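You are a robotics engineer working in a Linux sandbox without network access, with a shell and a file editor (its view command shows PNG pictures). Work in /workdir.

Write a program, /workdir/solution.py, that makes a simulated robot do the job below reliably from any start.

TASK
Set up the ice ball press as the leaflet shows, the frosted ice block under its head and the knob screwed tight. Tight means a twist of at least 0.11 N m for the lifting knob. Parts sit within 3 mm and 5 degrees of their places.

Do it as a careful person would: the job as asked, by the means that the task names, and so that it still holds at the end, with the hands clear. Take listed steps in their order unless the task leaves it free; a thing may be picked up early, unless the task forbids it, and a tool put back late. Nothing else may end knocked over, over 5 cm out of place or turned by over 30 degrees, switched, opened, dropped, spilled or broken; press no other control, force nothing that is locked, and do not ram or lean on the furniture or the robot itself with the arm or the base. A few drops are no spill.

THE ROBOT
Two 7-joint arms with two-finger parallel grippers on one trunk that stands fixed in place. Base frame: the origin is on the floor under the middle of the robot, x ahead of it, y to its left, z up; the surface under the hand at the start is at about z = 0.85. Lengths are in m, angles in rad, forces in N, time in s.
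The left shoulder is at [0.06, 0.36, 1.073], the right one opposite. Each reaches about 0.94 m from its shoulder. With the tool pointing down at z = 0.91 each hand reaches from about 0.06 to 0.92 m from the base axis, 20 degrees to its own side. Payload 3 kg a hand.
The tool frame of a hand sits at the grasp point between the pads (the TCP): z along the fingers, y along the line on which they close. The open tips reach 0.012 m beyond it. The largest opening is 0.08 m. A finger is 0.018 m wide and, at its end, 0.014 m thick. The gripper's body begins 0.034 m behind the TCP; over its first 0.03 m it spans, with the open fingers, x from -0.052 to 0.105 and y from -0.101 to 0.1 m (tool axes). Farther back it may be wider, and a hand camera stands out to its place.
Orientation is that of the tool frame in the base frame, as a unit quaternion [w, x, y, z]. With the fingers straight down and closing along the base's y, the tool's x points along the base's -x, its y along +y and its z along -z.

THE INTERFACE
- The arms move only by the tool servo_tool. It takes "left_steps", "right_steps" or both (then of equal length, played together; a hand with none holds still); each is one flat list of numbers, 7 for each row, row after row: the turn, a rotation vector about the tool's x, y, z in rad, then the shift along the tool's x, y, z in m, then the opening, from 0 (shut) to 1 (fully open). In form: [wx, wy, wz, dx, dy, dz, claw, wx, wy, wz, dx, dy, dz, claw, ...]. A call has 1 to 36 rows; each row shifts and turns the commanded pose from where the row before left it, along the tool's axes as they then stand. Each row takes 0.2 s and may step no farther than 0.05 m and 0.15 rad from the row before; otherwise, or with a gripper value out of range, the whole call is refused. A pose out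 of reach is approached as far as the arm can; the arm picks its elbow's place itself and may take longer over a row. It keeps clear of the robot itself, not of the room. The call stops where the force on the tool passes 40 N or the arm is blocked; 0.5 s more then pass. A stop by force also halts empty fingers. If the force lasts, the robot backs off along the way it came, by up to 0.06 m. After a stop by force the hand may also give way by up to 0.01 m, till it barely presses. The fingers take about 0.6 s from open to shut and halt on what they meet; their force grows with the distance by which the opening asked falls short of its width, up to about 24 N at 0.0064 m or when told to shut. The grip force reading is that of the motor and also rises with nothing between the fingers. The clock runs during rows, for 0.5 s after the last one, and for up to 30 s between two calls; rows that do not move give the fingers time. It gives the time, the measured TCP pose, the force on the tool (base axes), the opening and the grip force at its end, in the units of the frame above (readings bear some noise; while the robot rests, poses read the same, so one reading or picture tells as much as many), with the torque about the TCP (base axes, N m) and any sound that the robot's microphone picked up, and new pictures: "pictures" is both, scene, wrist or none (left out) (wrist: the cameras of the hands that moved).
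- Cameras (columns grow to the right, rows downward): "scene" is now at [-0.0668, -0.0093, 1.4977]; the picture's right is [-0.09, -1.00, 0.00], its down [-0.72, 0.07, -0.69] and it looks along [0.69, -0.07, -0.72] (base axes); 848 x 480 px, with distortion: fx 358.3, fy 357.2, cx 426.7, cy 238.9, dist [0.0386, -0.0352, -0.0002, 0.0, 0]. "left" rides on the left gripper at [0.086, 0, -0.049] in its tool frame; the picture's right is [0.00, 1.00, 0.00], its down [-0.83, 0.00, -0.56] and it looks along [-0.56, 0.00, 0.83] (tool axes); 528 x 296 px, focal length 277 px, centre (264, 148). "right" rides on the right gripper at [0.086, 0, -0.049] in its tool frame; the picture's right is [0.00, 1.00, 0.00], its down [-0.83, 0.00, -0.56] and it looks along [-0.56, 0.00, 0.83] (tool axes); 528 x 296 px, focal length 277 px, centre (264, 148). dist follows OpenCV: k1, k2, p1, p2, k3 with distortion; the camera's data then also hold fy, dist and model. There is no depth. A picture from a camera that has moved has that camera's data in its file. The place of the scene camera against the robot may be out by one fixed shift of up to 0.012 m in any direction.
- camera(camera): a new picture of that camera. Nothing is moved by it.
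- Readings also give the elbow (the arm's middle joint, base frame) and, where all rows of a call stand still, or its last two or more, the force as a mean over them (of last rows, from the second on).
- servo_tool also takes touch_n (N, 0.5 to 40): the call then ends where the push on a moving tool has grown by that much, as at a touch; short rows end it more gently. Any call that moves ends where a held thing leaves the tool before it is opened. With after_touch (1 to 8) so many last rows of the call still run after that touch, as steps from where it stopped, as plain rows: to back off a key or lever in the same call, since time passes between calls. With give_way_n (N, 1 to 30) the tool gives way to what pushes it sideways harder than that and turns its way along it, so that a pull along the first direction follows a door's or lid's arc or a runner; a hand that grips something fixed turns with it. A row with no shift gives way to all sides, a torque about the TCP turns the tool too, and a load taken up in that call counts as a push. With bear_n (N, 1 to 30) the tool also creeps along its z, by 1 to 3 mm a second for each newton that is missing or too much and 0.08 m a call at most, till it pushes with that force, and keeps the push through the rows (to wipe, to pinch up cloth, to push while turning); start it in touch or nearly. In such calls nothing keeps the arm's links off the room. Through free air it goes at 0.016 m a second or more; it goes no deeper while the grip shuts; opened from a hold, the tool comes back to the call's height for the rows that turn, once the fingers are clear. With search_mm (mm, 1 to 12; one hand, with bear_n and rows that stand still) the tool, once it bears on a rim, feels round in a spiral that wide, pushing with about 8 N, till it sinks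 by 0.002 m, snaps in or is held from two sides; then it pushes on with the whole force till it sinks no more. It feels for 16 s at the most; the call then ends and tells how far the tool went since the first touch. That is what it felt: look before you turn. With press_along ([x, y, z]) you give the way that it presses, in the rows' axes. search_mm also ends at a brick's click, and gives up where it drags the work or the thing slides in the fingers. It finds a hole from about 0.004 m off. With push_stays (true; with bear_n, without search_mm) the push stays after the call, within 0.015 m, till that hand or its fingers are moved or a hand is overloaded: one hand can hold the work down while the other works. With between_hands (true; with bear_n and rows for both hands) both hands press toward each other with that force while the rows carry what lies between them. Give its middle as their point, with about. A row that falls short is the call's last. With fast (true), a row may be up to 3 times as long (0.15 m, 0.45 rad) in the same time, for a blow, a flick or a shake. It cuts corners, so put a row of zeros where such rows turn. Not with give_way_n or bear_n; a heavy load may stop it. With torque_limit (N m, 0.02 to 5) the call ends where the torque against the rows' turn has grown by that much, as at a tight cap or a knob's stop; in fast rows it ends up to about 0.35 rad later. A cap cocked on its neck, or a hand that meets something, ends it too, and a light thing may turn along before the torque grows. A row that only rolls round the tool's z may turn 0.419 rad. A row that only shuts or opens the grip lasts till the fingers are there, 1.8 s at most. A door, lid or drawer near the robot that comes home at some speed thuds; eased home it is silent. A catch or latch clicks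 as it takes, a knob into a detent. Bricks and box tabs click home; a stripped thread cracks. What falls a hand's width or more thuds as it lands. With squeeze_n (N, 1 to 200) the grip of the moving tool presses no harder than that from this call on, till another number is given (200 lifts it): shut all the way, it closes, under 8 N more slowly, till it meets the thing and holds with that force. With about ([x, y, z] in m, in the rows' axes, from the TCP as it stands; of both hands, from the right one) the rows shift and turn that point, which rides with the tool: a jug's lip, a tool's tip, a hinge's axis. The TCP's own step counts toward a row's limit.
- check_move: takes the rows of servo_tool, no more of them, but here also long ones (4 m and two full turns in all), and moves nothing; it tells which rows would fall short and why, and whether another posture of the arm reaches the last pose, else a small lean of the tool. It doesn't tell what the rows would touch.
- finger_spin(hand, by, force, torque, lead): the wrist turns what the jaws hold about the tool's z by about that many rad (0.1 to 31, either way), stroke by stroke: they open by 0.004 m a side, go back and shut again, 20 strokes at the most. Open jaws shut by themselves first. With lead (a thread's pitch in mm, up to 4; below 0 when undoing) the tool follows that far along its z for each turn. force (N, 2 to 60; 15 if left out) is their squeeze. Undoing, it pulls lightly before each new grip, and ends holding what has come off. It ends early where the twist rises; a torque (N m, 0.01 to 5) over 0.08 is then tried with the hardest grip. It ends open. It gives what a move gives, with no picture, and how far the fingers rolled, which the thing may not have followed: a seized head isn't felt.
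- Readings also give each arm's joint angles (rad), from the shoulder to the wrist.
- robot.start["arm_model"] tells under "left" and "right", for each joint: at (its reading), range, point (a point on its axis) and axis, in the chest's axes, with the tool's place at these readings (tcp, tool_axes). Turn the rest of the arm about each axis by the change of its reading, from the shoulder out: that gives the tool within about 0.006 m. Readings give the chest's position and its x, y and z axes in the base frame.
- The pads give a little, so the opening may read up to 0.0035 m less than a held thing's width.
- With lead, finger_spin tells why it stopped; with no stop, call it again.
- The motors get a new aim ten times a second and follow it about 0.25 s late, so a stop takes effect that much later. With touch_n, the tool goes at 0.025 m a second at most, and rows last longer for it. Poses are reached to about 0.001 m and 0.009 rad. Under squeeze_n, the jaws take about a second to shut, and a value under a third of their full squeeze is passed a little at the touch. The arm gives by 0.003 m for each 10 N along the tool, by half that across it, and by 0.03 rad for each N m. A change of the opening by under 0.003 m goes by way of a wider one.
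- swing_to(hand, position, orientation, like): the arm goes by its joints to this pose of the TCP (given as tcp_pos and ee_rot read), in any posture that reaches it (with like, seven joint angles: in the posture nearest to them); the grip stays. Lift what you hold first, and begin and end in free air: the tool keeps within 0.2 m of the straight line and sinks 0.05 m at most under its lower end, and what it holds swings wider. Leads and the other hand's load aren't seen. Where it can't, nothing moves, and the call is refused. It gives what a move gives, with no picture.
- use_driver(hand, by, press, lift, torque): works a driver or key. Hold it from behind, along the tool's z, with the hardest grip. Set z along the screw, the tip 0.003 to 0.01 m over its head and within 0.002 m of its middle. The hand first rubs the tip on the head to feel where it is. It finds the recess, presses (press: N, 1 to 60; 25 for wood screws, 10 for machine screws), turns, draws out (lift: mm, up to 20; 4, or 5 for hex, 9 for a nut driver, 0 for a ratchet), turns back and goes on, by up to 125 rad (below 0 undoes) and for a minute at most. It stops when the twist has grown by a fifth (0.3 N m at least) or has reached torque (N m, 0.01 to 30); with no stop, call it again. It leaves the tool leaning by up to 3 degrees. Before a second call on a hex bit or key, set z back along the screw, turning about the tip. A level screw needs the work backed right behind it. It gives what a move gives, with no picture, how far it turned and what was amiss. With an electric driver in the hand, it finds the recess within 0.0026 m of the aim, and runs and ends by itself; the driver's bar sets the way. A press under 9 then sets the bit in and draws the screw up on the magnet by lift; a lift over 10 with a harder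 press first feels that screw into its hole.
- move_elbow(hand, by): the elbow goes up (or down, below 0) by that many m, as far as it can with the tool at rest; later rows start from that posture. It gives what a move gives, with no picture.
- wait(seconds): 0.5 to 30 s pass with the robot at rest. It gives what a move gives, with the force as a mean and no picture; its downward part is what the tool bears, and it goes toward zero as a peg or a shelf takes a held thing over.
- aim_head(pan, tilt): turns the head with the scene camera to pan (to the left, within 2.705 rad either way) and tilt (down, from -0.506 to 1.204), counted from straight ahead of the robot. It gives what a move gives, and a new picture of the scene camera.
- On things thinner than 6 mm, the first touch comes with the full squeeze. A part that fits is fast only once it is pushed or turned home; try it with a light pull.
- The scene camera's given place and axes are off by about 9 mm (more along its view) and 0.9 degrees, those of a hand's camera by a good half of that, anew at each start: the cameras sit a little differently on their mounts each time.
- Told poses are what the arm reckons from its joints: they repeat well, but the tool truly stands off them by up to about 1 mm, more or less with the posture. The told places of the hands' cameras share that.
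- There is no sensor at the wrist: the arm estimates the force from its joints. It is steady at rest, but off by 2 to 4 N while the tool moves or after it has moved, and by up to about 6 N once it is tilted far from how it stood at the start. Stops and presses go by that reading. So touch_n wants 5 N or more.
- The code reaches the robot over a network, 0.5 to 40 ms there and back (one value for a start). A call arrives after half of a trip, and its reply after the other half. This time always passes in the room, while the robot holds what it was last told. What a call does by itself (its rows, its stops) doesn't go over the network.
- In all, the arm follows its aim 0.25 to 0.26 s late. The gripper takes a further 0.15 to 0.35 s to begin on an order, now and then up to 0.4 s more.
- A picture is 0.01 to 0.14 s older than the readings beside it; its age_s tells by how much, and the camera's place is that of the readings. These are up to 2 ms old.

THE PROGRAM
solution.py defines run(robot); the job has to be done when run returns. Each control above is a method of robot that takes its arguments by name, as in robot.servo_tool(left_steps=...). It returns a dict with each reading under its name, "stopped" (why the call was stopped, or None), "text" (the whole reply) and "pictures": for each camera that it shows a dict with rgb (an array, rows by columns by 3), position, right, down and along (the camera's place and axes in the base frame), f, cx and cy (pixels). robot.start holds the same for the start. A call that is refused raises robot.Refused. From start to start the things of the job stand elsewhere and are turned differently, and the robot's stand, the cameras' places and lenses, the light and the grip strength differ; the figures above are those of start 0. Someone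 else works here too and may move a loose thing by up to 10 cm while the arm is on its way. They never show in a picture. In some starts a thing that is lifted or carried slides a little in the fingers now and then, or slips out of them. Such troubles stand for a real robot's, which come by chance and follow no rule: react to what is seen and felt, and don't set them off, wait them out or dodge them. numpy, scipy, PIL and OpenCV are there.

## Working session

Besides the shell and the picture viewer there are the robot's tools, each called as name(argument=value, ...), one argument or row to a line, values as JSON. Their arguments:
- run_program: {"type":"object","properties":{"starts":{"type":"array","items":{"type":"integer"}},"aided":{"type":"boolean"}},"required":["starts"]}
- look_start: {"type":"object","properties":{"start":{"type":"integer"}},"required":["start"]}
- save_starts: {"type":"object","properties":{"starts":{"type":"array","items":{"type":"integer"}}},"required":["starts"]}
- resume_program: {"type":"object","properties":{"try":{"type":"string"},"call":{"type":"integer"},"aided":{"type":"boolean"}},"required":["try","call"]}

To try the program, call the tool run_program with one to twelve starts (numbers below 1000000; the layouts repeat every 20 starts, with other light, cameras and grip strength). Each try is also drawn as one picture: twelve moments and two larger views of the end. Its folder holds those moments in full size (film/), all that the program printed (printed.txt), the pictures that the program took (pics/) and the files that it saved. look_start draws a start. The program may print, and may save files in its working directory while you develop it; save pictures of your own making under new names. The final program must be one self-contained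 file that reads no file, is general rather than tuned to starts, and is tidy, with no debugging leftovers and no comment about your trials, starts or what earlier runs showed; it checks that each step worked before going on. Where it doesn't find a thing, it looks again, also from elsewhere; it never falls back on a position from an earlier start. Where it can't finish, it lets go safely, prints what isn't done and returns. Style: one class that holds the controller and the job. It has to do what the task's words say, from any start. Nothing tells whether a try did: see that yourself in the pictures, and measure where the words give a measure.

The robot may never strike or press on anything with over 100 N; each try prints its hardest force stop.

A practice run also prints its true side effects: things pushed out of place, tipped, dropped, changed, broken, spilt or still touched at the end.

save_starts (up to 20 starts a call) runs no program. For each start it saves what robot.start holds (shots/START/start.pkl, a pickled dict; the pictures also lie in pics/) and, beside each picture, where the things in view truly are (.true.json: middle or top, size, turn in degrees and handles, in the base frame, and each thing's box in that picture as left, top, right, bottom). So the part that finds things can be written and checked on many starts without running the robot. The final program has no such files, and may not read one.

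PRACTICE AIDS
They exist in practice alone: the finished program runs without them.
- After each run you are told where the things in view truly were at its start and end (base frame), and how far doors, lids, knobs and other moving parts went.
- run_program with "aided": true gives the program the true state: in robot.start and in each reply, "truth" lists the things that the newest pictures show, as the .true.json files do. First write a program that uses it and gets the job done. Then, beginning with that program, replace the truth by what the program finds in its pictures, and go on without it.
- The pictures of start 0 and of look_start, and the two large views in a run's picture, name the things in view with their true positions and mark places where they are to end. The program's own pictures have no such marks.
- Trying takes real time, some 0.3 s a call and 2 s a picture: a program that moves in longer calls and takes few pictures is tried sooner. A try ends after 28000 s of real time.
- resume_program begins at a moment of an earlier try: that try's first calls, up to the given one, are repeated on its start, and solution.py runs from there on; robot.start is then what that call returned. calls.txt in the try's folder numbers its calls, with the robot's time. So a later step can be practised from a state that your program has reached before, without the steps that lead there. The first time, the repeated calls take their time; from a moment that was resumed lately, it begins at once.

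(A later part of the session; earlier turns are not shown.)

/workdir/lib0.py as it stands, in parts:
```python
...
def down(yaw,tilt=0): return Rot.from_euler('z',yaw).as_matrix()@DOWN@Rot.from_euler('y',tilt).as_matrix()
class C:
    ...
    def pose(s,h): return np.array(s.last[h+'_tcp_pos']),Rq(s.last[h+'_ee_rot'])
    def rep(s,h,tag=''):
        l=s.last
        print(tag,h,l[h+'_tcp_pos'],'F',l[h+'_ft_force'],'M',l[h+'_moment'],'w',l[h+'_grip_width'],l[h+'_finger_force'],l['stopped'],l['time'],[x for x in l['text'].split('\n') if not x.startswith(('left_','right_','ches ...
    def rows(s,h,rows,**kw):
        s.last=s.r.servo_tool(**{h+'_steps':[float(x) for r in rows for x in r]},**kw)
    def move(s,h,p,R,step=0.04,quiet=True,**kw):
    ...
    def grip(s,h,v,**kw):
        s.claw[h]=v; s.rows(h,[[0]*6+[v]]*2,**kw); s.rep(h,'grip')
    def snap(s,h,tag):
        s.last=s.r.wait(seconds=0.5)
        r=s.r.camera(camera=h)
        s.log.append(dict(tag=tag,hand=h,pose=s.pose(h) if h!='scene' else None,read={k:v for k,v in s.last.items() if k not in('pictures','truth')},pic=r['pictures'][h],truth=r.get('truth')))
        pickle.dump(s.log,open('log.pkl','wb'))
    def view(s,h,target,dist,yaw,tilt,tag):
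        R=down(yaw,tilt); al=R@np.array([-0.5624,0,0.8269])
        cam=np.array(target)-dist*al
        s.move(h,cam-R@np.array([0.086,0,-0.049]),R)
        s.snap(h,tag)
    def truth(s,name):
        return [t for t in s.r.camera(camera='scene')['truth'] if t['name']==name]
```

run_program(
  starts=[0],
  aided=true,
)

```text
start 0: the program ran to its end; ended at 39 s after 46 calls; force stops 0; side effects: none; picture: runs/005_start0/film.png
truly, at the start (base frame, m): ice press base middle [0.567, -0.059, 0.878], turned -78.0 degrees; guide rod middle [0.563, 0.139, 0.913], turned -77.0 degrees; guide rod middle [0.621, 0.152, 0.913], turned -77.0 degrees; frosted ice block middle [0.447, 0.078, 0.872], turned -124.0 degrees; press head middle [0.629, -0.23, 0.876], turned -89.0 degrees; lifting knob middle [0.495, -0.196, 0.865], turned 86.0 degrees; rod holder middle [0.592, 0.145, 0.865], turned -77.0 degrees; mug middle [0.448, -0.5, 0.957], turned -120.0 degrees; kettle lid middle [0.709, -0.565, 1.125], turned to -0.0 degrees (shut 0.0, open 82.0); leaflet middle [0.792, -0.068, 0.983], turned -86.0 degrees; kettle middle [0.708, -0.593, 1.024], turned -90.0 degrees; kettle base middle [0.708, -0.562, 0.921], turned -90.0 degrees; kettle switch middle [0.611, -0.617, 0.948], turned to 0.0 degrees (shut 0.0, open 14.0)
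truly, at the end (base frame, m): ice press base middle [0.567, -0.059, 0.878], turned -78.0 degrees; guide rod middle [0.563, 0.139, 0.913], turned -77.0 degrees; guide rod middle [0.621, 0.152, 0.913], turned -77.0 degrees; frosted ice block middle [0.447, 0.078, 0.872], turned -124.0 degrees; press head middle [0.629, -0.23, 0.876], turned -89.0 degrees; lifting knob middle [0.495, -0.196, 0.865], turned 86.0 degrees; rod holder middle [0.592, 0.145, 0.865], turned -77.0 degrees; mug middle [0.448, -0.5, 0.957], turned -120.0 degrees; leaflet middle [0.792, -0.068, 0.983], turned -86.0 degrees; kettle switch middle [0.611, -0.617, 0.948], turned to 0.0 degrees (shut 0.0, open 14.0); kettle middle [0.708, -0.593, 1.024], turned -90.0 degrees; kettle base middle [0.708, -0.562, 0.921], turned -90.0 degrees
truly, parts that move: kettle lid turns from 0 (shut) to 82 (open) degrees: -0 at the start, -0 to -0 on the way, -0 at the end; kettle switch turns from 0 (shut) to 14 (open) degrees: 0 at the start, 0 to 0 on the way, 0 at the end
 [ 0.002   0.0002 -0.0017] None [2.1, 0.8, 1.4] 2.7
left err [0.2 0.6 0.2] [ 0.002   0.0002 -0.0036] None [2.6, 0.1, 1.0] 3.4
left err [ 0.4 -0.8  0.2] [0.002  0.0002 0.0043] None [3.0, -0.1, 0.6] 4.1
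left err [ 0.6  0.6 -0.1] [-0.0082  0.0012  0.0043] None [3.9, 0.4, 0.3] 4.8
left err [-0.1 -0.1 -0.3] [ 0.002   0.0002 -0.0056] None [3.3, 0.3, -0.5] 5.5
zero rows
[-0.1 -0.1 -0.3] [0.0, -0.097, 0.995, 0.001]
[-0.1 -0.1 -0.3] [0.0, -0.097, 0.995, 0.001]
[-0.1 -0.1 -0.3] [0.0, -0.097, 0.995, 0.001]
0.3mm steps x
[-0.9 -0.4 -0.1] [0.0, -0.097, 0.995, 0.0] [3.2, 0.5, 0.4]
[-0.8 -0.2 -0.2] [0.0, -0.097, 0.995, 0.001] [3.3, -0.3, 0.7]
[-1.9  0.1 -0.2] [0.0, -0.097, 0.995, 0.001] [3.7, -0.9, 0.8]
[-1.9  0.2 -0.2] [0.0, -0.097, 0.995, 0.001] [3.3, -0.6, 0.7]
[-1.9  0.2 -0.3] [0.0, -0.097, 0.995, 0.001] [3.3, -0.7, 0.7]
[-1.9  0.2 -0.3] [0.0, -0.097, 0.995, 0.001] [3.5, -0.5, 0.5]
[-2.8 -0.9 -0.4] [0.0, -0.097, 0.995, 0.001] [3.3, -0.3, 0.4]
[-2.8 -0.8 -0.5] [0.0, -0.097, 0.995, 0.001] [3.4, -0.5, 0.5]
back
[-2.8 -0.8 -0.5] [0.0, -0.097, 0.995, 0.001] [3.4, -0.5, 0.4]
[-2.8 -0.8 -0.5] [0.0, -0.097, 0.995, 0.001] [3.3, -0.6, 0.5]
[-1.5  0.2 -0.2] [0.0, -0.097, 0.995, 0.001] [3.1, -0.4, -0.5]
[-1.6  0.2 -0.2] [0.0, -0.097, 0.995, 0.001] [3.3, -0.1, -0.5]
[-1.6  0.2 -0.2] [0.0, -0.097, 0.995, 0.001] [3.4, -0.3, -0.5]
[-1.   0.1 -0.4] [0.0, -0.097, 0.995, 0.001] [2.5, 0.8, -1.0]
[-1.1  0.  -0.2] [0.0, -0.097, 0.995, 0.001] [2.3, 0.8, -0.7]
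[-1.1  0.  -0.2] [0.0, -0.097, 0.995, 0.001] [2.3, 0.7, -0.8]
rot 0.002
[ 0.  -0.2 -0.3] [0.0, -0.097, 0.995, 0.001] [1.8, 0.6, -0.4]
[ 0.  -0.2 -0.2] [0.0, -0.097, 0.995, 0.001] [1.8, 0.5, -0.6]
[ 0.  -0.2 -0.2] [0.0, -0.097, 0.995, 0.001] [1.9, 0.5, -0.6]
[ 0.  -0.2 -0.2] [0.0, -0.097, 0.995, 0.001] [1.9, 0.5, -0.7]
[ 0.1 -0.2 -0.3] [-0.005, -0.098, 0.995, 0.001] [2.9, 0.6, -0.8]
[-0.1 -0.1 -0.2] [-0.005, -0.098, 0.995, 0.001] [2.4, 0.6, -0.9]
wait
[-0.1 -0.1 -0.3] [-0.005, -0.098, 0.995, 0.001] [2.3, 0.5, -0.9]
[-0.1 -0.1 -0.3] [-0.005, -0.098, 0.995, 0.001] [2.2, 0.6, -1.1]
[-0.1 -0.1 -0.3] [-0.005, -0.098, 0.995, 0.001] [2.2, 0.7, -0.9]
there and back
[-0.9  0.1 -0.6] [-0.005, -0.098, 0.995, 0.001] [1.9, 1.1, 1.6]
[-1.2 -0.2 -0.2] [-0.005, -0.098, 0.995, 0.001] [0.6, 1.5, 2.0]
[-0.9 -0.3 -0.2] [-0.005, -0.098, 0.995, 0.001] [0.7, 0.6, 1.4]
[-0.9 -0.1  0.3] [-0.005, -0.098, 0.995, 0.001] [2.6, 0.8, 0.7]
[-1.3  0.3  0.2] [-0.005, -0.098, 0.995, 0.001] [2.6, 1.3, 1.8]
[-0.2  0.1 -0.5] [-0.005, -0.098, 0.995, 0.001] [1.0, -0.3, 0.7]
```

```bash
cd /workdir; head -24 $(ls -d runs/* | tail -1)/printed.txt
```

```text
left err [-0.8 -0.4  0.1] [ 0.002   0.0002 -0.0017] None [2.1, 0.8, 1.4] 2.7
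left err [0.2 0.6 0.2] [ 0.002   0.0002 -0.0036] None [2.6, 0.1, 1.0] 3.4
left err [ 0.4 -0.8  0.2] [0.002  0.0002 0.0043] None [3.0, -0.1, 0.6] 4.1
left err [ 0.6  0.6 -0.1] [-0.0082  0.0012  0.0043] None [3.9, 0.4, 0.3] 4.8
left err [-0.1 -0.1 -0.3] [ 0.002   0.0002 -0.0056] None [3.3, 0.3, -0.5] 5.5
zero rows
[-0.1 -0.1 -0.3] [0.0, -0.097, 0.995, 0.001]
[-0.1 -0.1 -0.3] [0.0, -0.097, 0.995, 0.001]
[-0.1 -0.1 -0.3] [0.0, -0.097, 0.995, 0.001]
0.3mm steps x
[-0.9 -0.4 -0.1] [0.0, -0.097, 0.995, 0.0] [3.2, 0.5, 0.4]
[-0.8 -0.2 -0.2] [0.0, -0.097, 0.995, 0.001] [3.3, -0.3, 0.7]
[-1.9  0.1 -0.2] [0.0, -0.097, 0.995, 0.001] [3.7, -0.9, 0.8]
[-1.9  0.2 -0.2] [0.0, -0.097, 0.995, 0.001] [3.3, -0.6, 0.7]
[-1.9  0.2 -0.3] [0.0, -0.097, 0.995, 0.001] [3.3, -0.7, 0.7]
[-1.9  0.2 -0.3] [0.0, -0.097, 0.995, 0.001] [3.5, -0.5, 0.5]
[-2.8 -0.9 -0.4] [0.0, -0.097, 0.995, 0.001] [3.3, -0.3, 0.4]
[-2.8 -0.8 -0.5] [0.0, -0.097, 0.995, 0.001] [3.4, -0.5, 0.5]
back
[-2.8 -0.8 -0.5] [0.0, -0.097, 0.995, 0.001] [3.4, -0.5, 0.4]
[-2.8 -0.8 -0.5] [0.0, -0.097, 0.995, 0.001] [3.3, -0.6, 0.5]
[-1.5  0.2 -0.2] [0.0, -0.097, 0.995, 0.001] [3.1, -0.4, -0.5]
[-1.6  0.2 -0.2] [0.0, -0.097, 0.995, 0.001] [3.3, -0.1, -0.5]
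[-1.6  0.2 -0.2] [0.0, -0.097, 0.995, 0.001] [3.4, -0.3, -0.5]
```

```bash
cd /workdir; cp lib0.py solution.py; cat >> solution.py <<'EOF'
def run(robot):
    c=C(robot); h='left'
    B=np.array([0.567,-0.059,0.906]); by=np.radians(-78); u=np.array([np.cos(by),np.sin(by),0])
    c.move('right',[0.5,-0.3,1.15],down(0))
    def observer(tag):
        c.snap('right',tag)
    R=down(1.2,-0.45); al=R@np.array([-0.5624,0,0.8269]); cam=B+[0,0,0.04]-0.26*al
    Robs=R; Pobs=cam-R@np.array([0.086,0,-0.049])
    print(Pobs)
    for rod,sg in (([0.563,0.139],1),([0.621,0.152],-1)):
        R=down(np.radians(13))
        c.move(h,rod+[1.03],R); c.grip(h,0.5); c.move(h,rod+[1.03],R);c.snap(h,'pre')
        c.move(h,rod+[0.955],R,step=0.02); c.snap(h,'at')
        c.grip(h,0); c.snap(h,'gripped')
        c.move(h,rod+[1.04],R,step=0.02); c.rep(h,'lifted'); c.snap(h,'lifted')
        H=B+sg*0.036*u
        c.move(h,H+[0,0,0.097+0.03],R); c.snap(h,'over')
        for i in range(3): c.move(h,H+[0,0,0.097+0.004],R,quiet=False)
        c.snap(h,'near')
        c.rows(h,[[0,0,0,0,0,0.005,0]]*8,touch_n=6); c.rep(h,'touch'); c.snap(h,'touch')
        if c.pose(h)[0][2]>0.906+0.097-0.008:
            c.rows(h,[[0,0,0,0,0,0,0]]*2,bear_n=10,search_mm=5); c.rep(h,'search'); c.snap(h,'search')
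        c.rows(h,[[0,0,0,0,0,0,0]]*8,bear_n=12); c.rep(h,'bear')
        c.grip(h,0.4); c.snap(h,'released')
        c.move(h,c.pose(h)[0]+[0,0,0.06],R); c.snap(h,'up')
        print(c.truth('guide rod'))
    c.view(h,B+[0,0,0.04],0.2,0,0,'rods in')
    c.view(h,B+[0,0,0.04],0.2,-1.36,0,'rods in')
    c.move(h,[0.45,0.08,1.05],down(-1.36))
EOF
```

```text
(no output)
```

run_program(
  starts=[0],
  aided=true,
)

```text
start 0: the program ran to its end; ended at 64 s after 74 calls; force stops 0; side effects: none; picture: runs/006_start0/film.png
truly, at the start (base frame, m): ice press base middle [0.567, -0.059, 0.878], turned -78.0 degrees; guide rod middle [0.563, 0.139, 0.913], turned -77.0 degrees; guide rod middle [0.621, 0.152, 0.913], turned -77.0 degrees; frosted ice block middle [0.447, 0.078, 0.872], turned -124.0 degrees; press head middle [0.629, -0.23, 0.876], turned -89.0 degrees; lifting knob middle [0.495, -0.196, 0.865], turned 86.0 degrees; rod holder middle [0.592, 0.145, 0.865], turned -77.0 degrees; mug middle [0.448, -0.5, 0.957], turned -120.0 degrees; kettle lid middle [0.709, -0.565, 1.125], turned to -0.0 degrees (shut 0.0, open 82.0); leaflet middle [0.792, -0.068, 0.983], turned -86.0 degrees; kettle middle [0.708, -0.593, 1.024], turned -90.0 degrees; kettle base middle [0.708, -0.562, 0.921], turned -90.0 degrees; kettle switch middle [0.611, -0.617, 0.948], turned to 0.0 degrees (shut 0.0, open 14.0)
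truly, at the end (base frame, m): ice press base middle [0.567, -0.059, 0.878], turned -78.0 degrees; guide rod middle [0.574, -0.094, 0.937], turned -77.0 degrees; guide rod middle [0.559, -0.024, 0.937], turned -78.0 degrees; frosted ice block middle [0.447, 0.078, 0.872], turned -124.0 degrees; press head middle [0.629, -0.23, 0.876], turned -89.0 degrees; lifting knob middle [0.495, -0.196, 0.865], turned 86.0 degrees; rod holder middle [0.592, 0.145, 0.865], turned -77.0 degrees; mug middle [0.448, -0.5, 0.957], turned -120.0 degrees; kettle lid middle [0.709, -0.565, 1.125], turned to -0.0 degrees (shut 0.0, open 82.0); leaflet middle [0.792, -0.068, 0.983], turned -86.0 degrees; kettle middle [0.708, -0.593, 1.024], turned -90.0 degrees; kettle switch middle [0.611, -0.617, 0.948], turned to 0.0 degrees (shut 0.0, open 14.0); kettle base middle [0.708, -0.562, 0.921], turned -90.0 degrees
truly, parts that move: kettle lid turns from 0 (shut) to 82 (open) degrees: -0 at the start, -0 to -0 on the way, -0 at the end; kettle switch turns from 0 (shut) to 14 (open) degrees: 0 at the start, 0 to 0 on the way, 0 at the end
w's line, as far along as the tool got"]
bear left [0.5748, -0.0948, 0.9791] F [0.2, 0.8, 10.9] M [0.0, 0.37, -0.09] w 0.0095 23.8 None 24.2 ["left joints allow a turn about the tool's z of: [5.061, -1.222]"]
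grip left [0.5748, -0.0948, 0.9792] F [1.4, 0.7, -0.5] M [-0.1, 0.28, -0.15] w 0.0316 0.0 None 26.0 ["left joints allow a turn about the tool's z of: [5.061, -1.222]"]
[{'name': 'guide rod', 'centre': [0.574, -0.094, 0.937], 'size': [0.01, 0.01, 0.11], 'yaw': -77.0, 'tilt': 0, 'foot_top_z': [0.882, 0.992]}, {'name': 'guide rod', 'centre': [0.621, 0.152, 0.913], 'size': [0.01, 0.01, 0.11], 'yaw': -77.0, 'tilt': 0, 'foot_top_z': [0.858, 0.968]}]
grip left [0.621, 0.152, 1.0306] F [1.3, 1.1, -1.7] M [0.05, 0.22, -0.17] w 0.0394 0.1 None 32.3 ["left joints allow a turn about the tool's z of: [4.363, -1.396]"]
grip left [0.6206, 0.1525, 0.9555] F [3.6, 1.7, 0.6] M [-0.1, 0.59, -0.12] w 0.0095 24.4 None 37.8 ["left joints allow a turn about the tool's z of: [4.887, -1.571]"]
lifted left [0.6217, 0.1516, 1.0396] F [1.7, 0.0, -1.8] M [-0.06, 0.22, -0.19] w 0.0095 24.6 None 40.4 ["left joints allow a turn about the tool's z of: [4.363, -1.396]"]
left err [-0.3 -0.5 -0.6] [ 0.004   0.0005 -0.0005] None [1.8, 0.6, -0.9] 44.9
left err [0.1 0.5 0.6] [-0.0062  0.0013 -0.0005] None [1.9, -0.4, -0.8] 45.6
left err [-0.3 -0.6 -0. ] [ 0.004   0.0005 -0.0005] None [2.2, -0.1, -1.5] 46.3
touch left [0.5593, -0.0246, 0.9794] F [1.7, 0.8, 0.8] M [-0.16, 0.34, -0.09] w 0.0095 24.0 stopped in row 8 (left hand): the force on the tool changed by as much as was asked; the commanded pose now lies on the row's line, as far along as the tool got 49.4 ["left joints allow a turn about the tool's z of: [5.061, -1.222]", "stopped in row 8 (left hand): the force on the tool changed by as much as was asked; the commanded pose now lies on the row's line, as far along as the tool got"]
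bear left [0.56, -0.0248, 0.9793] F [1.0, 1.6, 11.1] M [-0.1, 0.53, -0.12] w 0.0095 23.6 None 52.6 ["left joints allow a turn about the tool's z of: [5.061, -1.222]"]
grip left [0.56, -0.0247, 0.9794] F [2.2, 0.7, 0.9] M [-0.15, 0.41, -0.13] w 0.0316 0.1 None 54.4 ["left joints allow a turn about the tool's z of: [5.061, -1.222]"]
[{'name': 'guide rod', 'centre': [0.574, -0.094, 0.937], 'size': [0.01, 0.01, 0.11], 'yaw': -77.0, 'tilt': 0, 'foot_top_z': [0.882, 0.992]}, {'name': 'guide rod', 'centre': [0.559, -0.024, 0.937], 'size': [0.01, 0.01, 0.11], 'yaw': -78.0, 'tilt': 0, 'foot_top_z': [0.882, 0.992]}]
```

```bash
cd /workdir; cat > sheet.py <<'EOF'
import sys,pickle,glob,numpy as np
from PIL import Image,ImageDraw
run=sys.argv[1] if sys.argv[1]!='last' else sorted(glob.glob('runs/*'))[-1]
L=pickle.load(open(run+'/log.pkl','rb'))
idx=eval(sys.argv[2]) if len(sys.argv)>2 else range(len(L))
idx=[i for i in idx if i<len(L)]
W=Image.new('RGB',(3*528,((len(idx)+2)//3)*296))
for k,i in enumerate(idx):
    l=L[i]; a=(255*(l['pic']['rgb']/255.)**0.8).astype('uint8')
    im=Image.fromarray(a).resize((528,296)); ImageDraw.Draw(im).text((3,3),f"{i} {l['tag']}",fill=(255,255,0))
    W.paste(im,((k%3)*528,(k//3)*296))
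W.save('v/a.png')
EOF
cat $(ls -d runs/* | tail -1)/printed.txt | cut -c1-330; python3 sheet.py last "[0,1,2,3,4,5,6,7,8,-3,-2,-1]"
```

```text
[ 0.52118704 -0.17683788  1.06927345]
grip left [0.5625, 0.1391, 1.0306] F [3.6, 0.8, 0.4] M [-0.17, 0.44, -0.06] w 0.0401 0.0 None 3.8 ["left joints allow a turn about the tool's z of: [4.189, -1.396]"]
grip left [0.5631, 0.1391, 0.9551] F [1.4, -0.4, -0.3] M [-0.02, 0.15, -0.17] w 0.0095 23.8 None 9.4 ["left joints allow a turn about the tool's z of: [4.363, -1.396]"]
lifted left [0.5628, 0.1395, 1.0397] F [3.0, 2.0, -1.2] M [-0.27, 0.41, -0.13] w 0.0095 24.3 None 12.0 ["left joints allow a turn about the tool's z of: [4.189, -1.396]"]
left err [-0.1  0.2  1.1] [-0.007  -0.0089 -0.0005] None [1.2, 0.7, 0.5] 16.6
left err [ 0.1  0.2 -0.5] [ 0.004   0.0005 -0.0005] None [2.5, 0.4, -0.3] 17.3
left err [ 0.   0.2 -0.5] [ 0.004   0.0005 -0.0005] None [2.3, 0.5, -0.5] 18.0
touch left [0.5746, -0.0946, 0.9792] F [1.6, 0.2, 0.2] M [-0.11, 0.24, -0.06] w 0.0095 24.1 stopped in row 7 (left hand): the force on the tool changed by as much as was asked; the commanded pose now lies on the row's line, as far along as the tool got 21.0 ["left joints allow a turn about the tool's z of: [5.061, -1.222]", "sto
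bear left [0.5748, -0.0948, 0.9791] F [0.2, 0.8, 10.9] M [0.0, 0.37, -0.09] w 0.0095 23.8 None 24.2 ["left joints allow a turn about the tool's z of: [5.061, -1.222]"]
grip left [0.5748, -0.0948, 0.9792] F [1.4, 0.7, -0.5] M [-0.1, 0.28, -0.15] w 0.0316 0.0 None 26.0 ["left joints allow a turn about the tool's z of: [5.061, -1.222]"]
[{'name': 'guide rod', 'centre': [0.574, -0.094, 0.937], 'size': [0.01, 0.01, 0.11], 'yaw': -77.0, 'tilt': 0, 'foot_top_z': [0.882, 0.992]}, {'name': 'guide rod', 'centre': [0.621, 0.152, 0.913], 'size': [0.01, 0.01, 0.11], 'yaw': -77.0, 'tilt': 0, 'foot_top_z': [0.858, 0.968]}]
grip left [0.621, 0.152, 1.0306] F [1.3, 1.1, -1.7] M [0.05, 0.22, -0.17] w 0.0394 0.1 None 32.3 ["left joints allow a turn about the tool's z of: [4.363, -1.396]"]
grip left [0.6206, 0.1525, 0.9555] F [3.6, 1.7, 0.6] M [-0.1, 0.59, -0.12] w 0.0095 24.4 None 37.8 ["left joints allow a turn about the tool's z of: [4.887, -1.571]"]
lifted left [0.6217, 0.1516, 1.0396] F [1.7, 0.0, -1.8] M [-0.06, 0.22, -0.19] w 0.0095 24.6 None 40.4 ["left joints allow a turn about the tool's z of: [4.363, -1.396]"]
left err [-0.3 -0.5 -0.6] [ 0.004   0.0005 -0.0005] None [1.8, 0.6, -0.9] 44.9
left err [0.1 0.5 0.6] [-0.0062  0.0013 -0.0005] None [1.9, -0.4, -0.8] 45.6
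left err [-0.3 -0.6 -0. ] [ 0.004   0.0005 -0.0005] None [2.2, -0.1, -1.5] 46.3
touch left [0.5593, -0.0246, 0.9794] F [1.7, 0.8, 0.8] M [-0.16, 0.34, -0.09] w 0.0095 24.0 stopped in row 8 (left hand): the force on the tool changed by as much as was asked; the commanded pose now lies on the row's line, as far along as the tool got 49.4 ["left joints allow a turn about the tool's z of: [5.061, -1.222]", "sto
bear left [0.56, -0.0248, 0.9793] F [1.0, 1.6, 11.1] M [-0.1, 0.53, -0.12] w 0.0095 23.6 None 52.6 ["left joints allow a turn about the tool's z of: [5.061, -1.222]"]
grip left [0.56, -0.0247, 0.9794] F [2.2, 0.7, 0.9] M [-0.15, 0.41, -0.13] w 0.0316 0.1 None 54.4 ["left joints allow a turn about the tool's z of: [5.061, -1.222]"]
[{'name': 'guide rod', 'centre': [0.574, -0.094, 0.937], 'size': [0.01, 0.01, 0.11], 'yaw': -77.0, 'tilt': 0, 'foot_top_z': [0.882, 0.992]}, {'name': 'guide rod', 'centre': [0.559, -0.024, 0.937], 'size': [0.01, 0.01, 0.11], 'yaw': -78.0, 'tilt': 0, 'foot_top_z': [0.882, 0.992]}]
```

View /workdir/v/a.png

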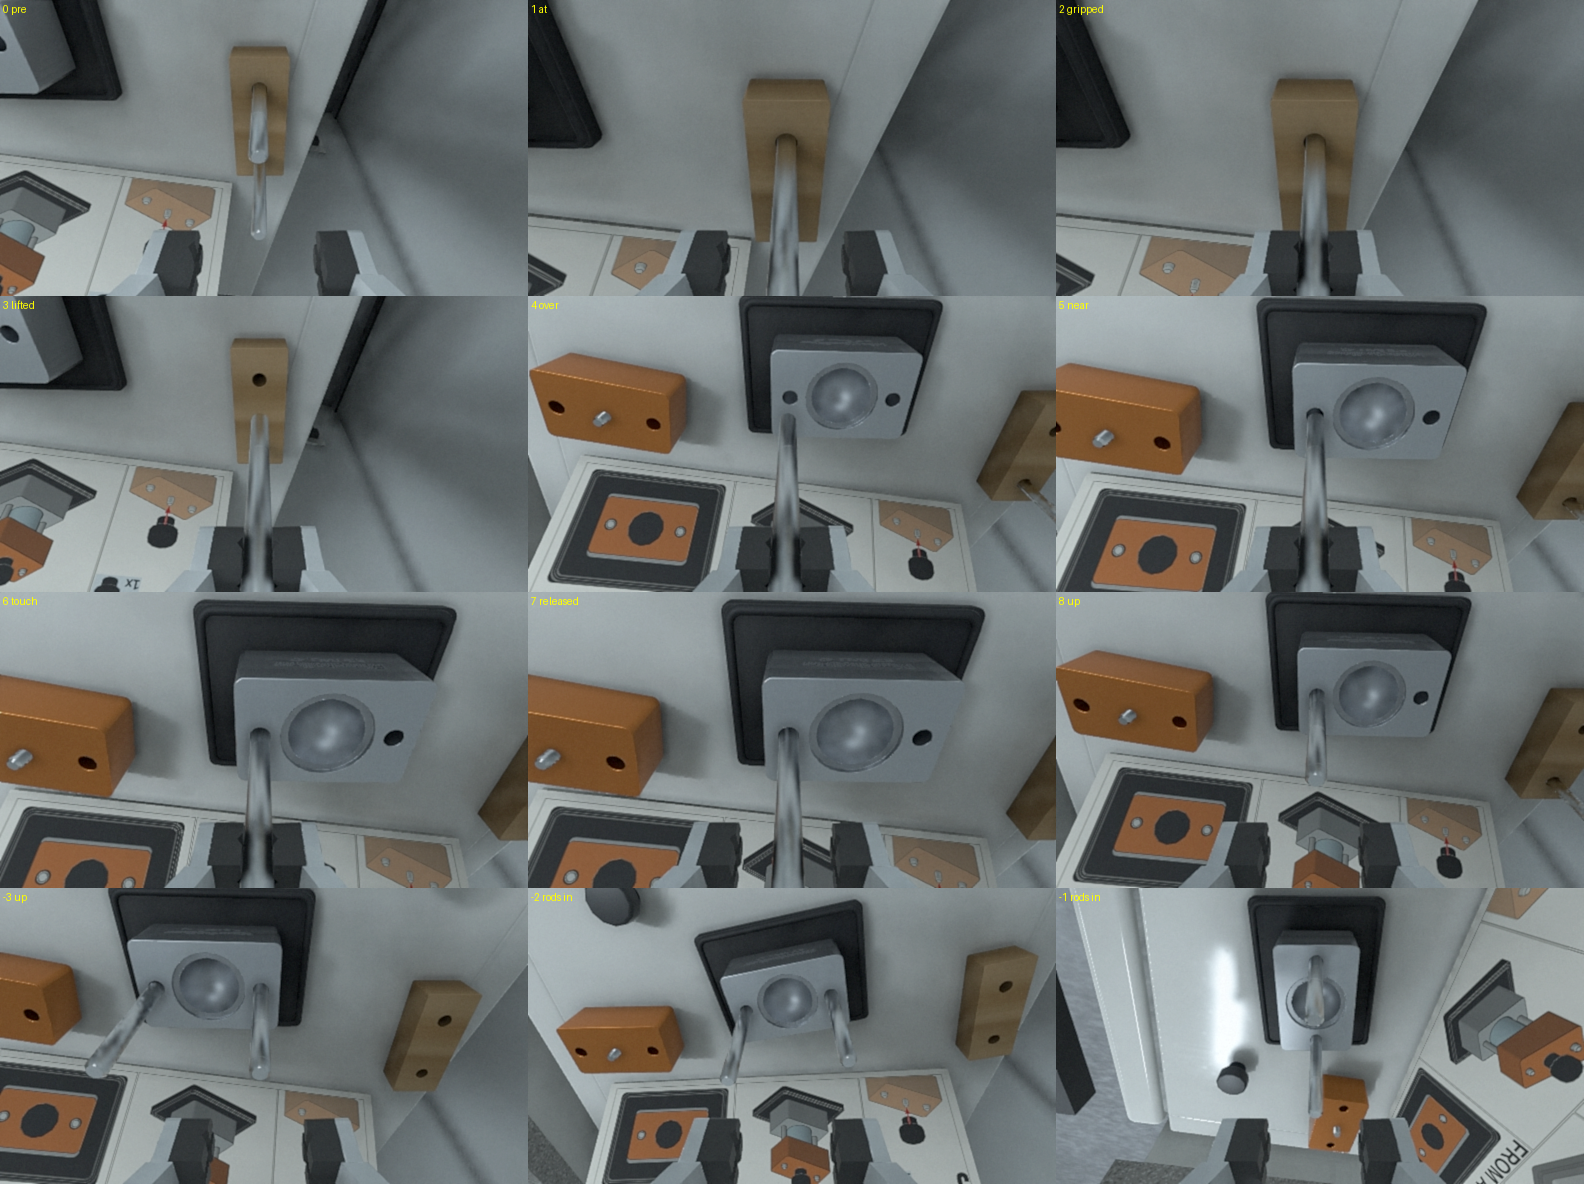

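```bash
cd /workdir; python3 - <<'EOF'
s=open('lib0.py').read()
s=s.replace("""l['stopped'],l['time'],[x for x in l['text'].split('\\n') if not x.startswith(('left_','right_','chest','head','time'))])""","""l['time'],[x[:230] for x in l['text'].split('\\n') if not x.startswith(('left','right','chest','head','time'))])""")
s=s.replace("return [t for t in s.r.camera(camera='scene')['truth'] if t['name']==name]","return [(t['centre'],t['yaw'],t['tilt'],t['foot_top_z']) for t in s.r.camera(camera='scene')['truth'] if t['name']==name]")
open('lib0.py','w').write(s)
EOF
cp lib0.py solution.py; cat >> solution.py <<'EOF'
def run(robot):
    c=C(robot); h='left'
    B=np.array([0.567,-0.059,0.906]); by=np.radians(-78); u=np.array([np.cos(by),np.sin(by),0])
    R=down(by)
    c.grip(h,1)
    ice=[0.447,0.078]
    c.move(h,ice+[0.96],R); c.snap(h,'pre')
    c.move(h,ice+[0.893],R,step=0.02); c.snap(h,'at')
    c.grip(h,0); c.snap(h,'gripped')
    c.move(h,ice+[1.05],R,step=0.02); c.rep(h,'lifted'); c.snap(h,'lifted')
    c.move(h,B+[0,0,0.144],R); c.snap(h,'over')
    for i in range(2): c.move(h,B+[0,0,0.08],R,step=0.02,quiet=False)
    c.snap(h,'between')
    c.move('right',[0.40,-0.25,1.1],down(0.7,-0.5))
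    c.view('right',B+[0,0,0.07],0.26,0.7,-0.75,'side')
    c.rows(h,[[0,0,0,0,0,0.005,0]]*9,touch_n=6); c.rep(h,'touch'); c.snap(h,'touch'); c.snap('right','side')
    print(c.truth('frosted ice block'))
    c.grip(h,0.8); c.snap(h,'released')
    c.move(h,c.pose(h)[0]+[0,0,0.1],R); c.snap(h,'up')
    print(c.truth('frosted ice block'),c.truth('guide rod'))
    c.move(h,[0.45,0.25,1.15],down(0))
    c.snap('right','side')
    c.move('right',[0.5,-0.25,1.1],down(0))
EOF
```

```text
(no output)
```

resume_program(
  try="runs/006_start0",
  call=74,
  aided=true,
)

```text
start 0: the program ran to its end; ended at 102 s after 42 calls; force stops 0; side effects: none; picture: runs/007_start0/film.png
truly, at the start (base frame, m): ice press base middle [0.567, -0.059, 0.878], turned -78.0 degrees; guide rod middle [0.563, 0.139, 0.913], turned -77.0 degrees; guide rod middle [0.621, 0.152, 0.913], turned -77.0 degrees; frosted ice block middle [0.447, 0.078, 0.872], turned -124.0 degrees; press head middle [0.629, -0.23, 0.876], turned -89.0 degrees; lifting knob middle [0.495, -0.196, 0.865], turned 86.0 degrees; rod holder middle [0.592, 0.145, 0.865], turned -77.0 degrees; mug middle [0.448, -0.5, 0.957], turned -120.0 degrees; kettle lid middle [0.709, -0.565, 1.125], turned to -0.0 degrees (shut 0.0, open 82.0); leaflet middle [0.792, -0.068, 0.983], turned -86.0 degrees; kettle middle [0.708, -0.593, 1.024], turned -90.0 degrees; kettle base middle [0.708, -0.562, 0.921], turned -90.0 degrees; kettle switch middle [0.611, -0.617, 0.948], turned to 0.0 degrees (shut 0.0, open 14.0)
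truly, at the end (base frame, m): ice press base middle [0.567, -0.059, 0.878], turned -78.0 degrees; guide rod middle [0.574, -0.094, 0.937], turned -78.0 degrees; guide rod middle [0.559, -0.024, 0.937], turned -78.0 degrees; frosted ice block middle [0.567, -0.059, 0.925], turned -124.0 degrees; press head middle [0.629, -0.23, 0.876], turned -89.0 degrees; lifting knob middle [0.495, -0.196, 0.865], turned 86.0 degrees; mug middle [0.448, -0.5, 0.957], turned -120.0 degrees; rod holder middle [0.592, 0.145, 0.865], turned -77.0 degrees; leaflet middle [0.792, -0.068, 0.983], turned -86.0 degrees; kettle lid middle [0.709, -0.565, 1.125], turned to -0.0 degrees (shut 0.0, open 82.0); kettle middle [0.708, -0.593, 1.024], turned -90.0 degrees; kettle switch middle [0.611, -0.617, 0.948], turned to 0.0 degrees (shut 0.0, open 14.0); kettle base middle [0.708, -0.562, 0.921], turned -90.0 degrees
truly, parts that move: kettle lid turns from 0 (shut) to 82 (open) degrees: -0 at the start, -0 to -0 on the way, -0 at the end; kettle switch turns from 0 (shut) to 14 (open) degrees: 0 at the start, 0 to 0 on the way, 0 at the end
grip left [0.4489, 0.0792, 1.05] F [1.4, 0.1, 0.8] M [-0.01, 0.27, -0.05] w 0.0799 0.0 66.0 []
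grip left [0.4466, 0.0788, 0.8925] F [1.1, 0.1, 1.4] M [0.02, 0.28, -0.07] w 0.0473 24.1 72.4 []
lifted left [0.4473, 0.0775, 1.0499] F [2.0, -0.2, 0.1] M [0.07, 0.26, -0.26] w 0.0473 23.7 75.6 []
left err [ 0.2 -0.3  0.1] [-0.0081 -0.0037 -0.0041] None [0.8, 1.0, -0.2] 80.5
left err [ 0.1 -0.2  0.1] [ 0.0031 -0.0025  0.0016] None [0.8, 1.0, -0.6] 81.2
touch left [0.5672, -0.0591, 0.947] F [1.3, 1.2, 0.1] M [-0.21, 0.16, -0.1] w 0.0473 23.5 88.9 ["stopped in row 9 (left hand): the force on the tool changed by as much as was asked; the commanded pose now lies on the row's line, as far along as the tool got"]
[([0.568, -0.06, 0.926], -124.0, 0, [0.904, 0.949])]
grip left [0.5672, -0.0589, 0.9473] F [0.6, 3.5, 0.5] M [-0.4, 0.12, -0.19] w 0.0643 0.0 92.3 []
[([0.567, -0.059, 0.925], -124.0, 0, [0.903, 0.947])] [([0.574, -0.094, 0.937], -78.0, 0, [0.882, 0.992]), ([0.559, -0.024, 0.937], -78.0, 0, [0.882, 0.992])]
```

```bash
cd /workdir; python3 sheet.py last
```

```text
(no output)
```

View /workdir/v/a.png

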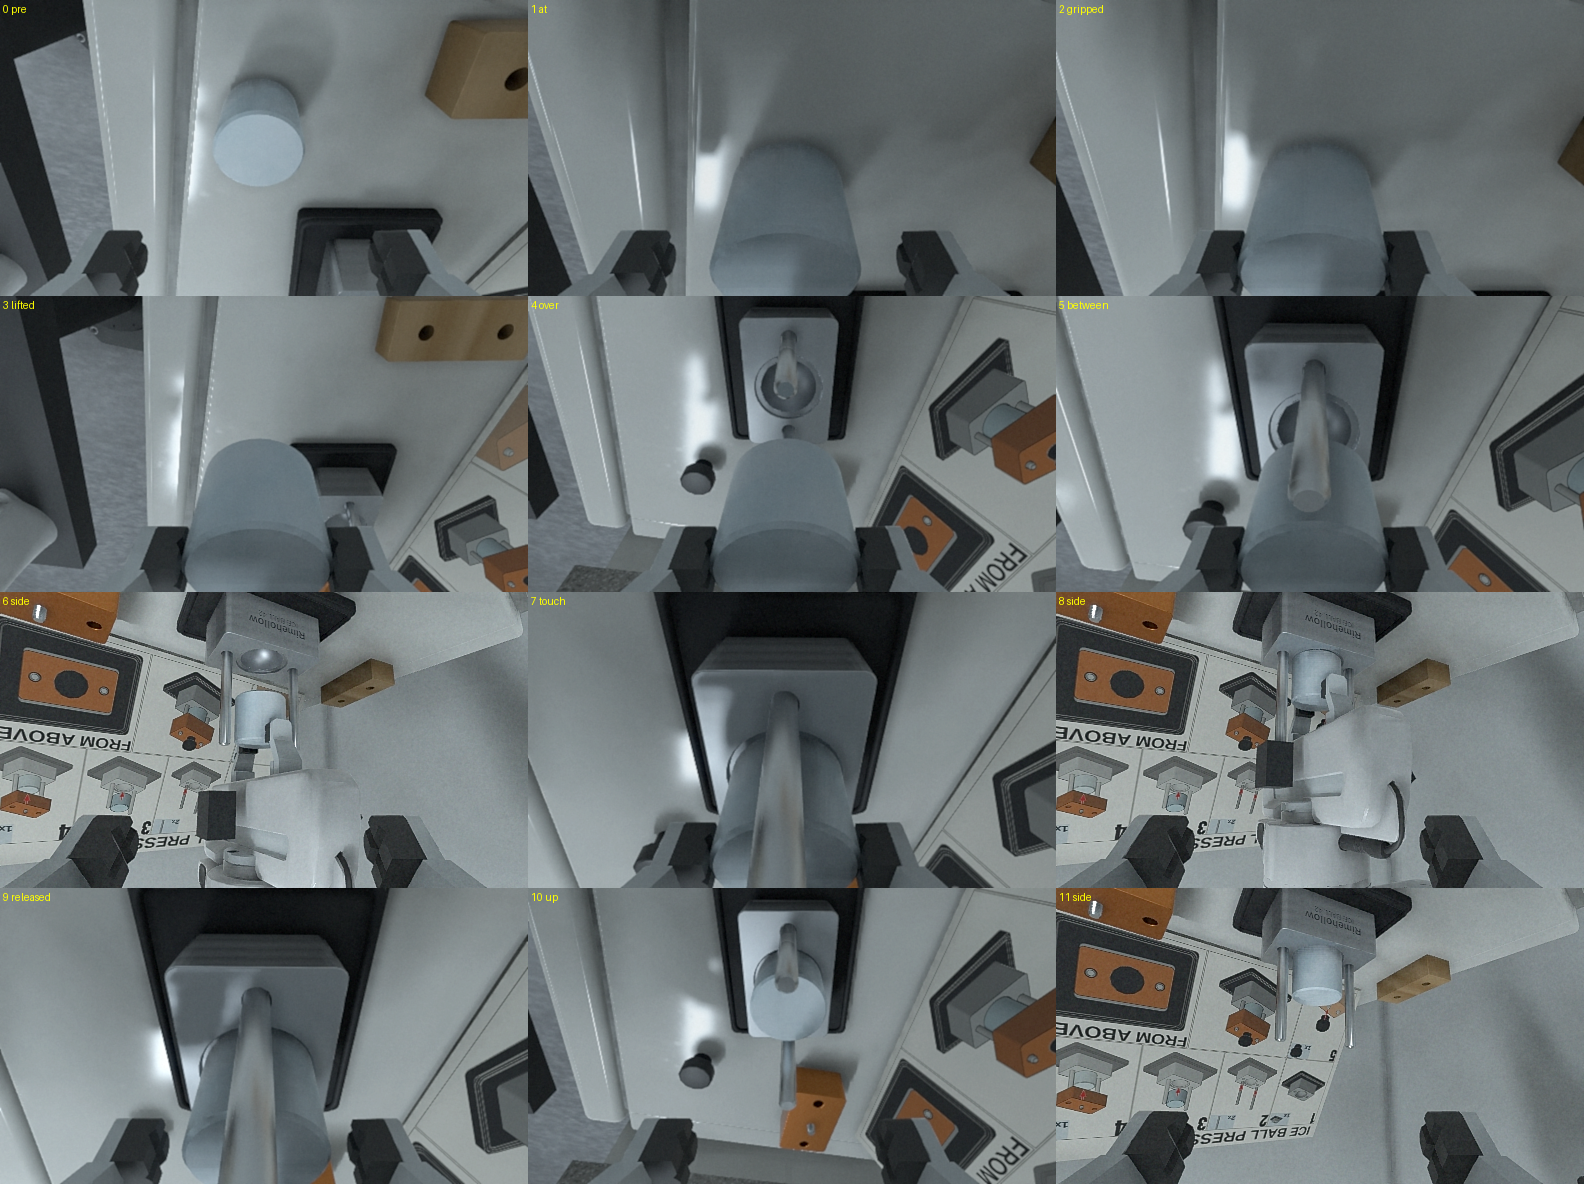

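```bash
cd /workdir; python3 -c "
import pickle,numpy as np
from PIL import Image
L=pickle.load(open('runs/007_start0/log.pkl','rb'))
def z(i,box,k=4,g=0.7):
    a=(255*(L[i]['pic']['rgb']/255.)**g).astype('uint8')
    im=Image.fromarray(a).crop(box).rotate(180); return im.resize((im.width*k,im.height*k),Image.BICUBIC)
W=Image.new('RGB',(1200,840))
W.paste(z(6,(170,16,370,296),3),(0,0))
W.paste(z(8,(170,16,370,296),3),(600,0))
W.save('v/a.png')
"; ls runs/007_start0/film
```

```text
00_0s.png
01_12s.png
02_24s.png
03_31s.png
04_43s.png
05_55s.png
06_67s.png
07_78s.png
08_90s.png
09_91s.png
10_96s.png
11_102s.png
```

View /workdir/v/a.png

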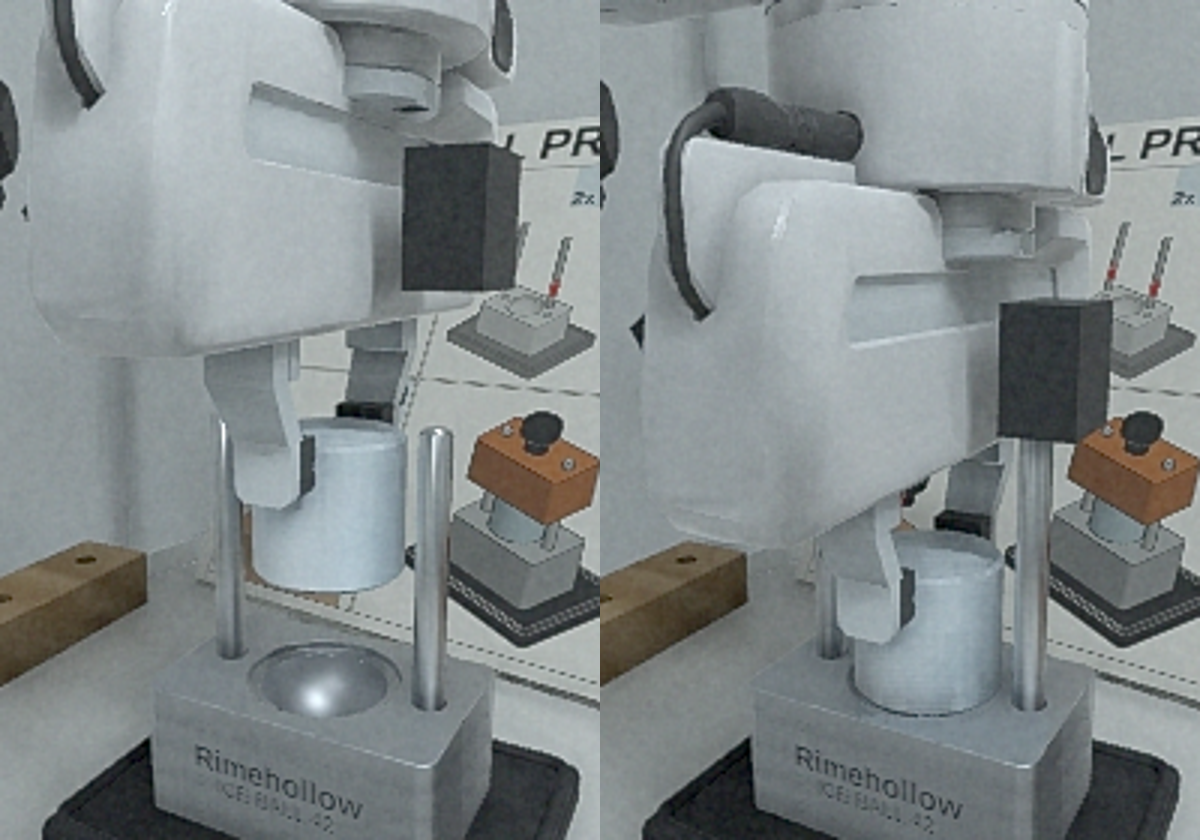

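```bash
cd /workdir; tail -2 runs/007_start0/calls.txt; cp lib0.py solution.py; cat >> solution.py <<'EOF'
def run(robot):
    c=C(robot); h='right'
    B=np.array([0.567,-0.059,0.906]); by=np.radians(102); u=np.array([np.cos(by),np.sin(by),0])
    R=down(np.radians(91))
    H=[0.629,-0.23]
    c.move(h,H+[0.96],R); c.snap(h,'pre')
    c.move(h,H+[0.884],R,step=0.02,touch_n=8); c.snap(h,'at')
    c.grip(h,0); c.snap(h,'gripped')
    c.move(h,H+[0.92],R,step=0.02); c.snap(h,'lifted'); c.rep(h,'lifted')
    c.move(h,[0.6,-0.2,1.05],R,step=0.02)
    R=down(by)
    c.move(h,B+[0,0,0.144],R); c.snap(h,'over')
    c.move('left',[0.42,0.15,1.1],down(-0.7,-0.5))
    c.view('left',B+[0,0,0.07],0.26,-0.5,-0.8,'side')
    for i in range(2): c.move(h,B+[0,0,0.124],R,step=0.02,quiet=False)
    c.snap(h,'near')
    c.rows(h,[[0,0,0,0,0,0.005,0]]*12,touch_n=6); c.rep(h,'touch'); c.snap(h,'touch'); c.snap('left','side')
    if c.pose(h)[0][2]>1.0:
        c.rows(h,[[0,0,0,0,0,0,0]]*2,bear_n=10,search_mm=5); c.rep(h,'search')
        c.rows(h,[[0,0,0,0,0,0.005,0]]*12,touch_n=6); c.rep(h,'touch')
    print(c.truth('press head'))
    c.grip(h,1); c.snap(h,'released')
    c.move(h,c.pose(h)[0]+[0,0,0.08],R); c.snap(h,'up')
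    print(c.truth('press head'),c.truth('frosted ice block'),c.truth('guide rod'))
    K=[0.495,-0.196]; R=down(np.radians(86-60))
    c.move(h,K+[1.06],R);c.move(h,K+[0.93],R); c.snap(h,'pre')
    c.move(h,K+[0.875],R,step=0.02); c.grip(h,0); c.snap(h,'gripped')
    c.move(h,K+[1.05],R,step=0.03); c.snap(h,'lifted')
    c.move(h,B+[0,0,0.135],R); c.snap(h,'over'); c.snap('left','side')
EOF
```

```text
115 100.0 s camera
116 102.1 s servo_tool
```

resume_program(
  try="runs/007_start0",
  call=116,
  aided=true,
)

```text
start 0: the program ran to its end; ended at 152 s after 55 calls; force stops 0; side effects: press knob is still touched; picture: runs/008_start0/film.png
truly, at the start (base frame, m): ice press base middle [0.567, -0.059, 0.878], turned -78.0 degrees; guide rod middle [0.563, 0.139, 0.913], turned -77.0 degrees; guide rod middle [0.621, 0.152, 0.913], turned -77.0 degrees; frosted ice block middle [0.447, 0.078, 0.872], turned -124.0 degrees; press head middle [0.629, -0.23, 0.876], turned -89.0 degrees; lifting knob middle [0.495, -0.196, 0.865], turned 86.0 degrees; rod holder middle [0.592, 0.145, 0.865], turned -77.0 degrees; mug middle [0.448, -0.5, 0.957], turned -120.0 degrees; kettle lid middle [0.709, -0.565, 1.125], turned to -0.0 degrees (shut 0.0, open 82.0); leaflet middle [0.792, -0.068, 0.983], turned -86.0 degrees; kettle middle [0.708, -0.593, 1.024], turned -90.0 degrees; kettle base middle [0.708, -0.562, 0.921], turned -90.0 degrees; kettle switch middle [0.611, -0.617, 0.948], turned to 0.0 degrees (shut 0.0, open 14.0)
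truly, at the end (base frame, m): ice press base middle [0.567, -0.059, 0.878], turned -78.0 degrees; guide rod middle [0.574, -0.094, 0.937], turned -78.0 degrees; guide rod middle [0.559, -0.024, 0.937], turned -78.0 degrees; frosted ice block middle [0.567, -0.059, 0.925], turned -124.0 degrees; press head middle [0.567, -0.06, 0.97], turned -78.0 degrees; lifting knob middle [0.568, -0.06, 1.031], turned 86.0 degrees; leaflet middle [0.792, -0.068, 0.983], turned -86.0 degrees; rod holder middle [0.592, 0.145, 0.865], turned -77.0 degrees
truly, parts that move: kettle lid turns from 0 (shut) to 82 (open) degrees: -0 at the start, -0 to -0 on the way, -0 at the end; kettle switch turns from 0 (shut) to 14 (open) degrees: 0 at the start, 0 to 0 on the way, 0 at the end
grip right [0.629, -0.2296, 0.8846] F [-2.0, 0.9, 1.7] M [-0.22, -0.01, 0.06] w 0.0581 23.7 112.6 []
lifted right [0.6297, -0.2298, 0.9198] F [-2.2, 0.7, -6.9] M [-0.09, -0.19, 0.08] w 0.0581 23.7 115.6 []
right err [ 0.2  0.5 -0.2] [0.0028 0.0003 0.0016] None [-0.5, -0.1, -4.9] 125.2
right err [ 0.2 -0.6  0.2] [-0.0044  0.001   0.0016] None [0.4, -0.7, -5.5] 125.9
touch right [0.5678, -0.0592, 0.9786] F [-0.4, 1.6, -6.3] M [-0.1, -0.03, 0.1] w 0.0581 23.6 130.0 ["stopped in row 12 (right hand): the force on the tool changed by as much as was asked; the commanded pose now lies on the row's line, as far along as the tool got"]
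[([0.567, -0.06, 0.971], -78.0, 0, [0.944, 0.997])]
grip right [0.5671, -0.0593, 0.9788] F [0.0, 1.4, -0.7] M [0.05, -0.04, 0.12] w 0.0799 0.1 133.5 []
[([0.567, -0.06, 0.97], -78.0, 0, [0.944, 0.997])] [([0.567, -0.059, 0.925], -124.0, 0, [0.903, 0.947])] [([0.574, -0.094, 0.937], -78.0, 0, [0.882, 0.992]), ([0.559, -0.024, 0.937], -78.0, 0, [0.882, 0.992])]
grip right [0.495, -0.1964, 0.8749] F [-1.3, -0.8, 1.0] M [0.2, -0.17, -0.01] w 0.0343 24.1 144.3 []
```

```bash
cd /workdir; python3 sheet.py last "[0,2,3,4,5,6,7,8,10,11,12,13,14,15]"
```

```text
(no output)
```

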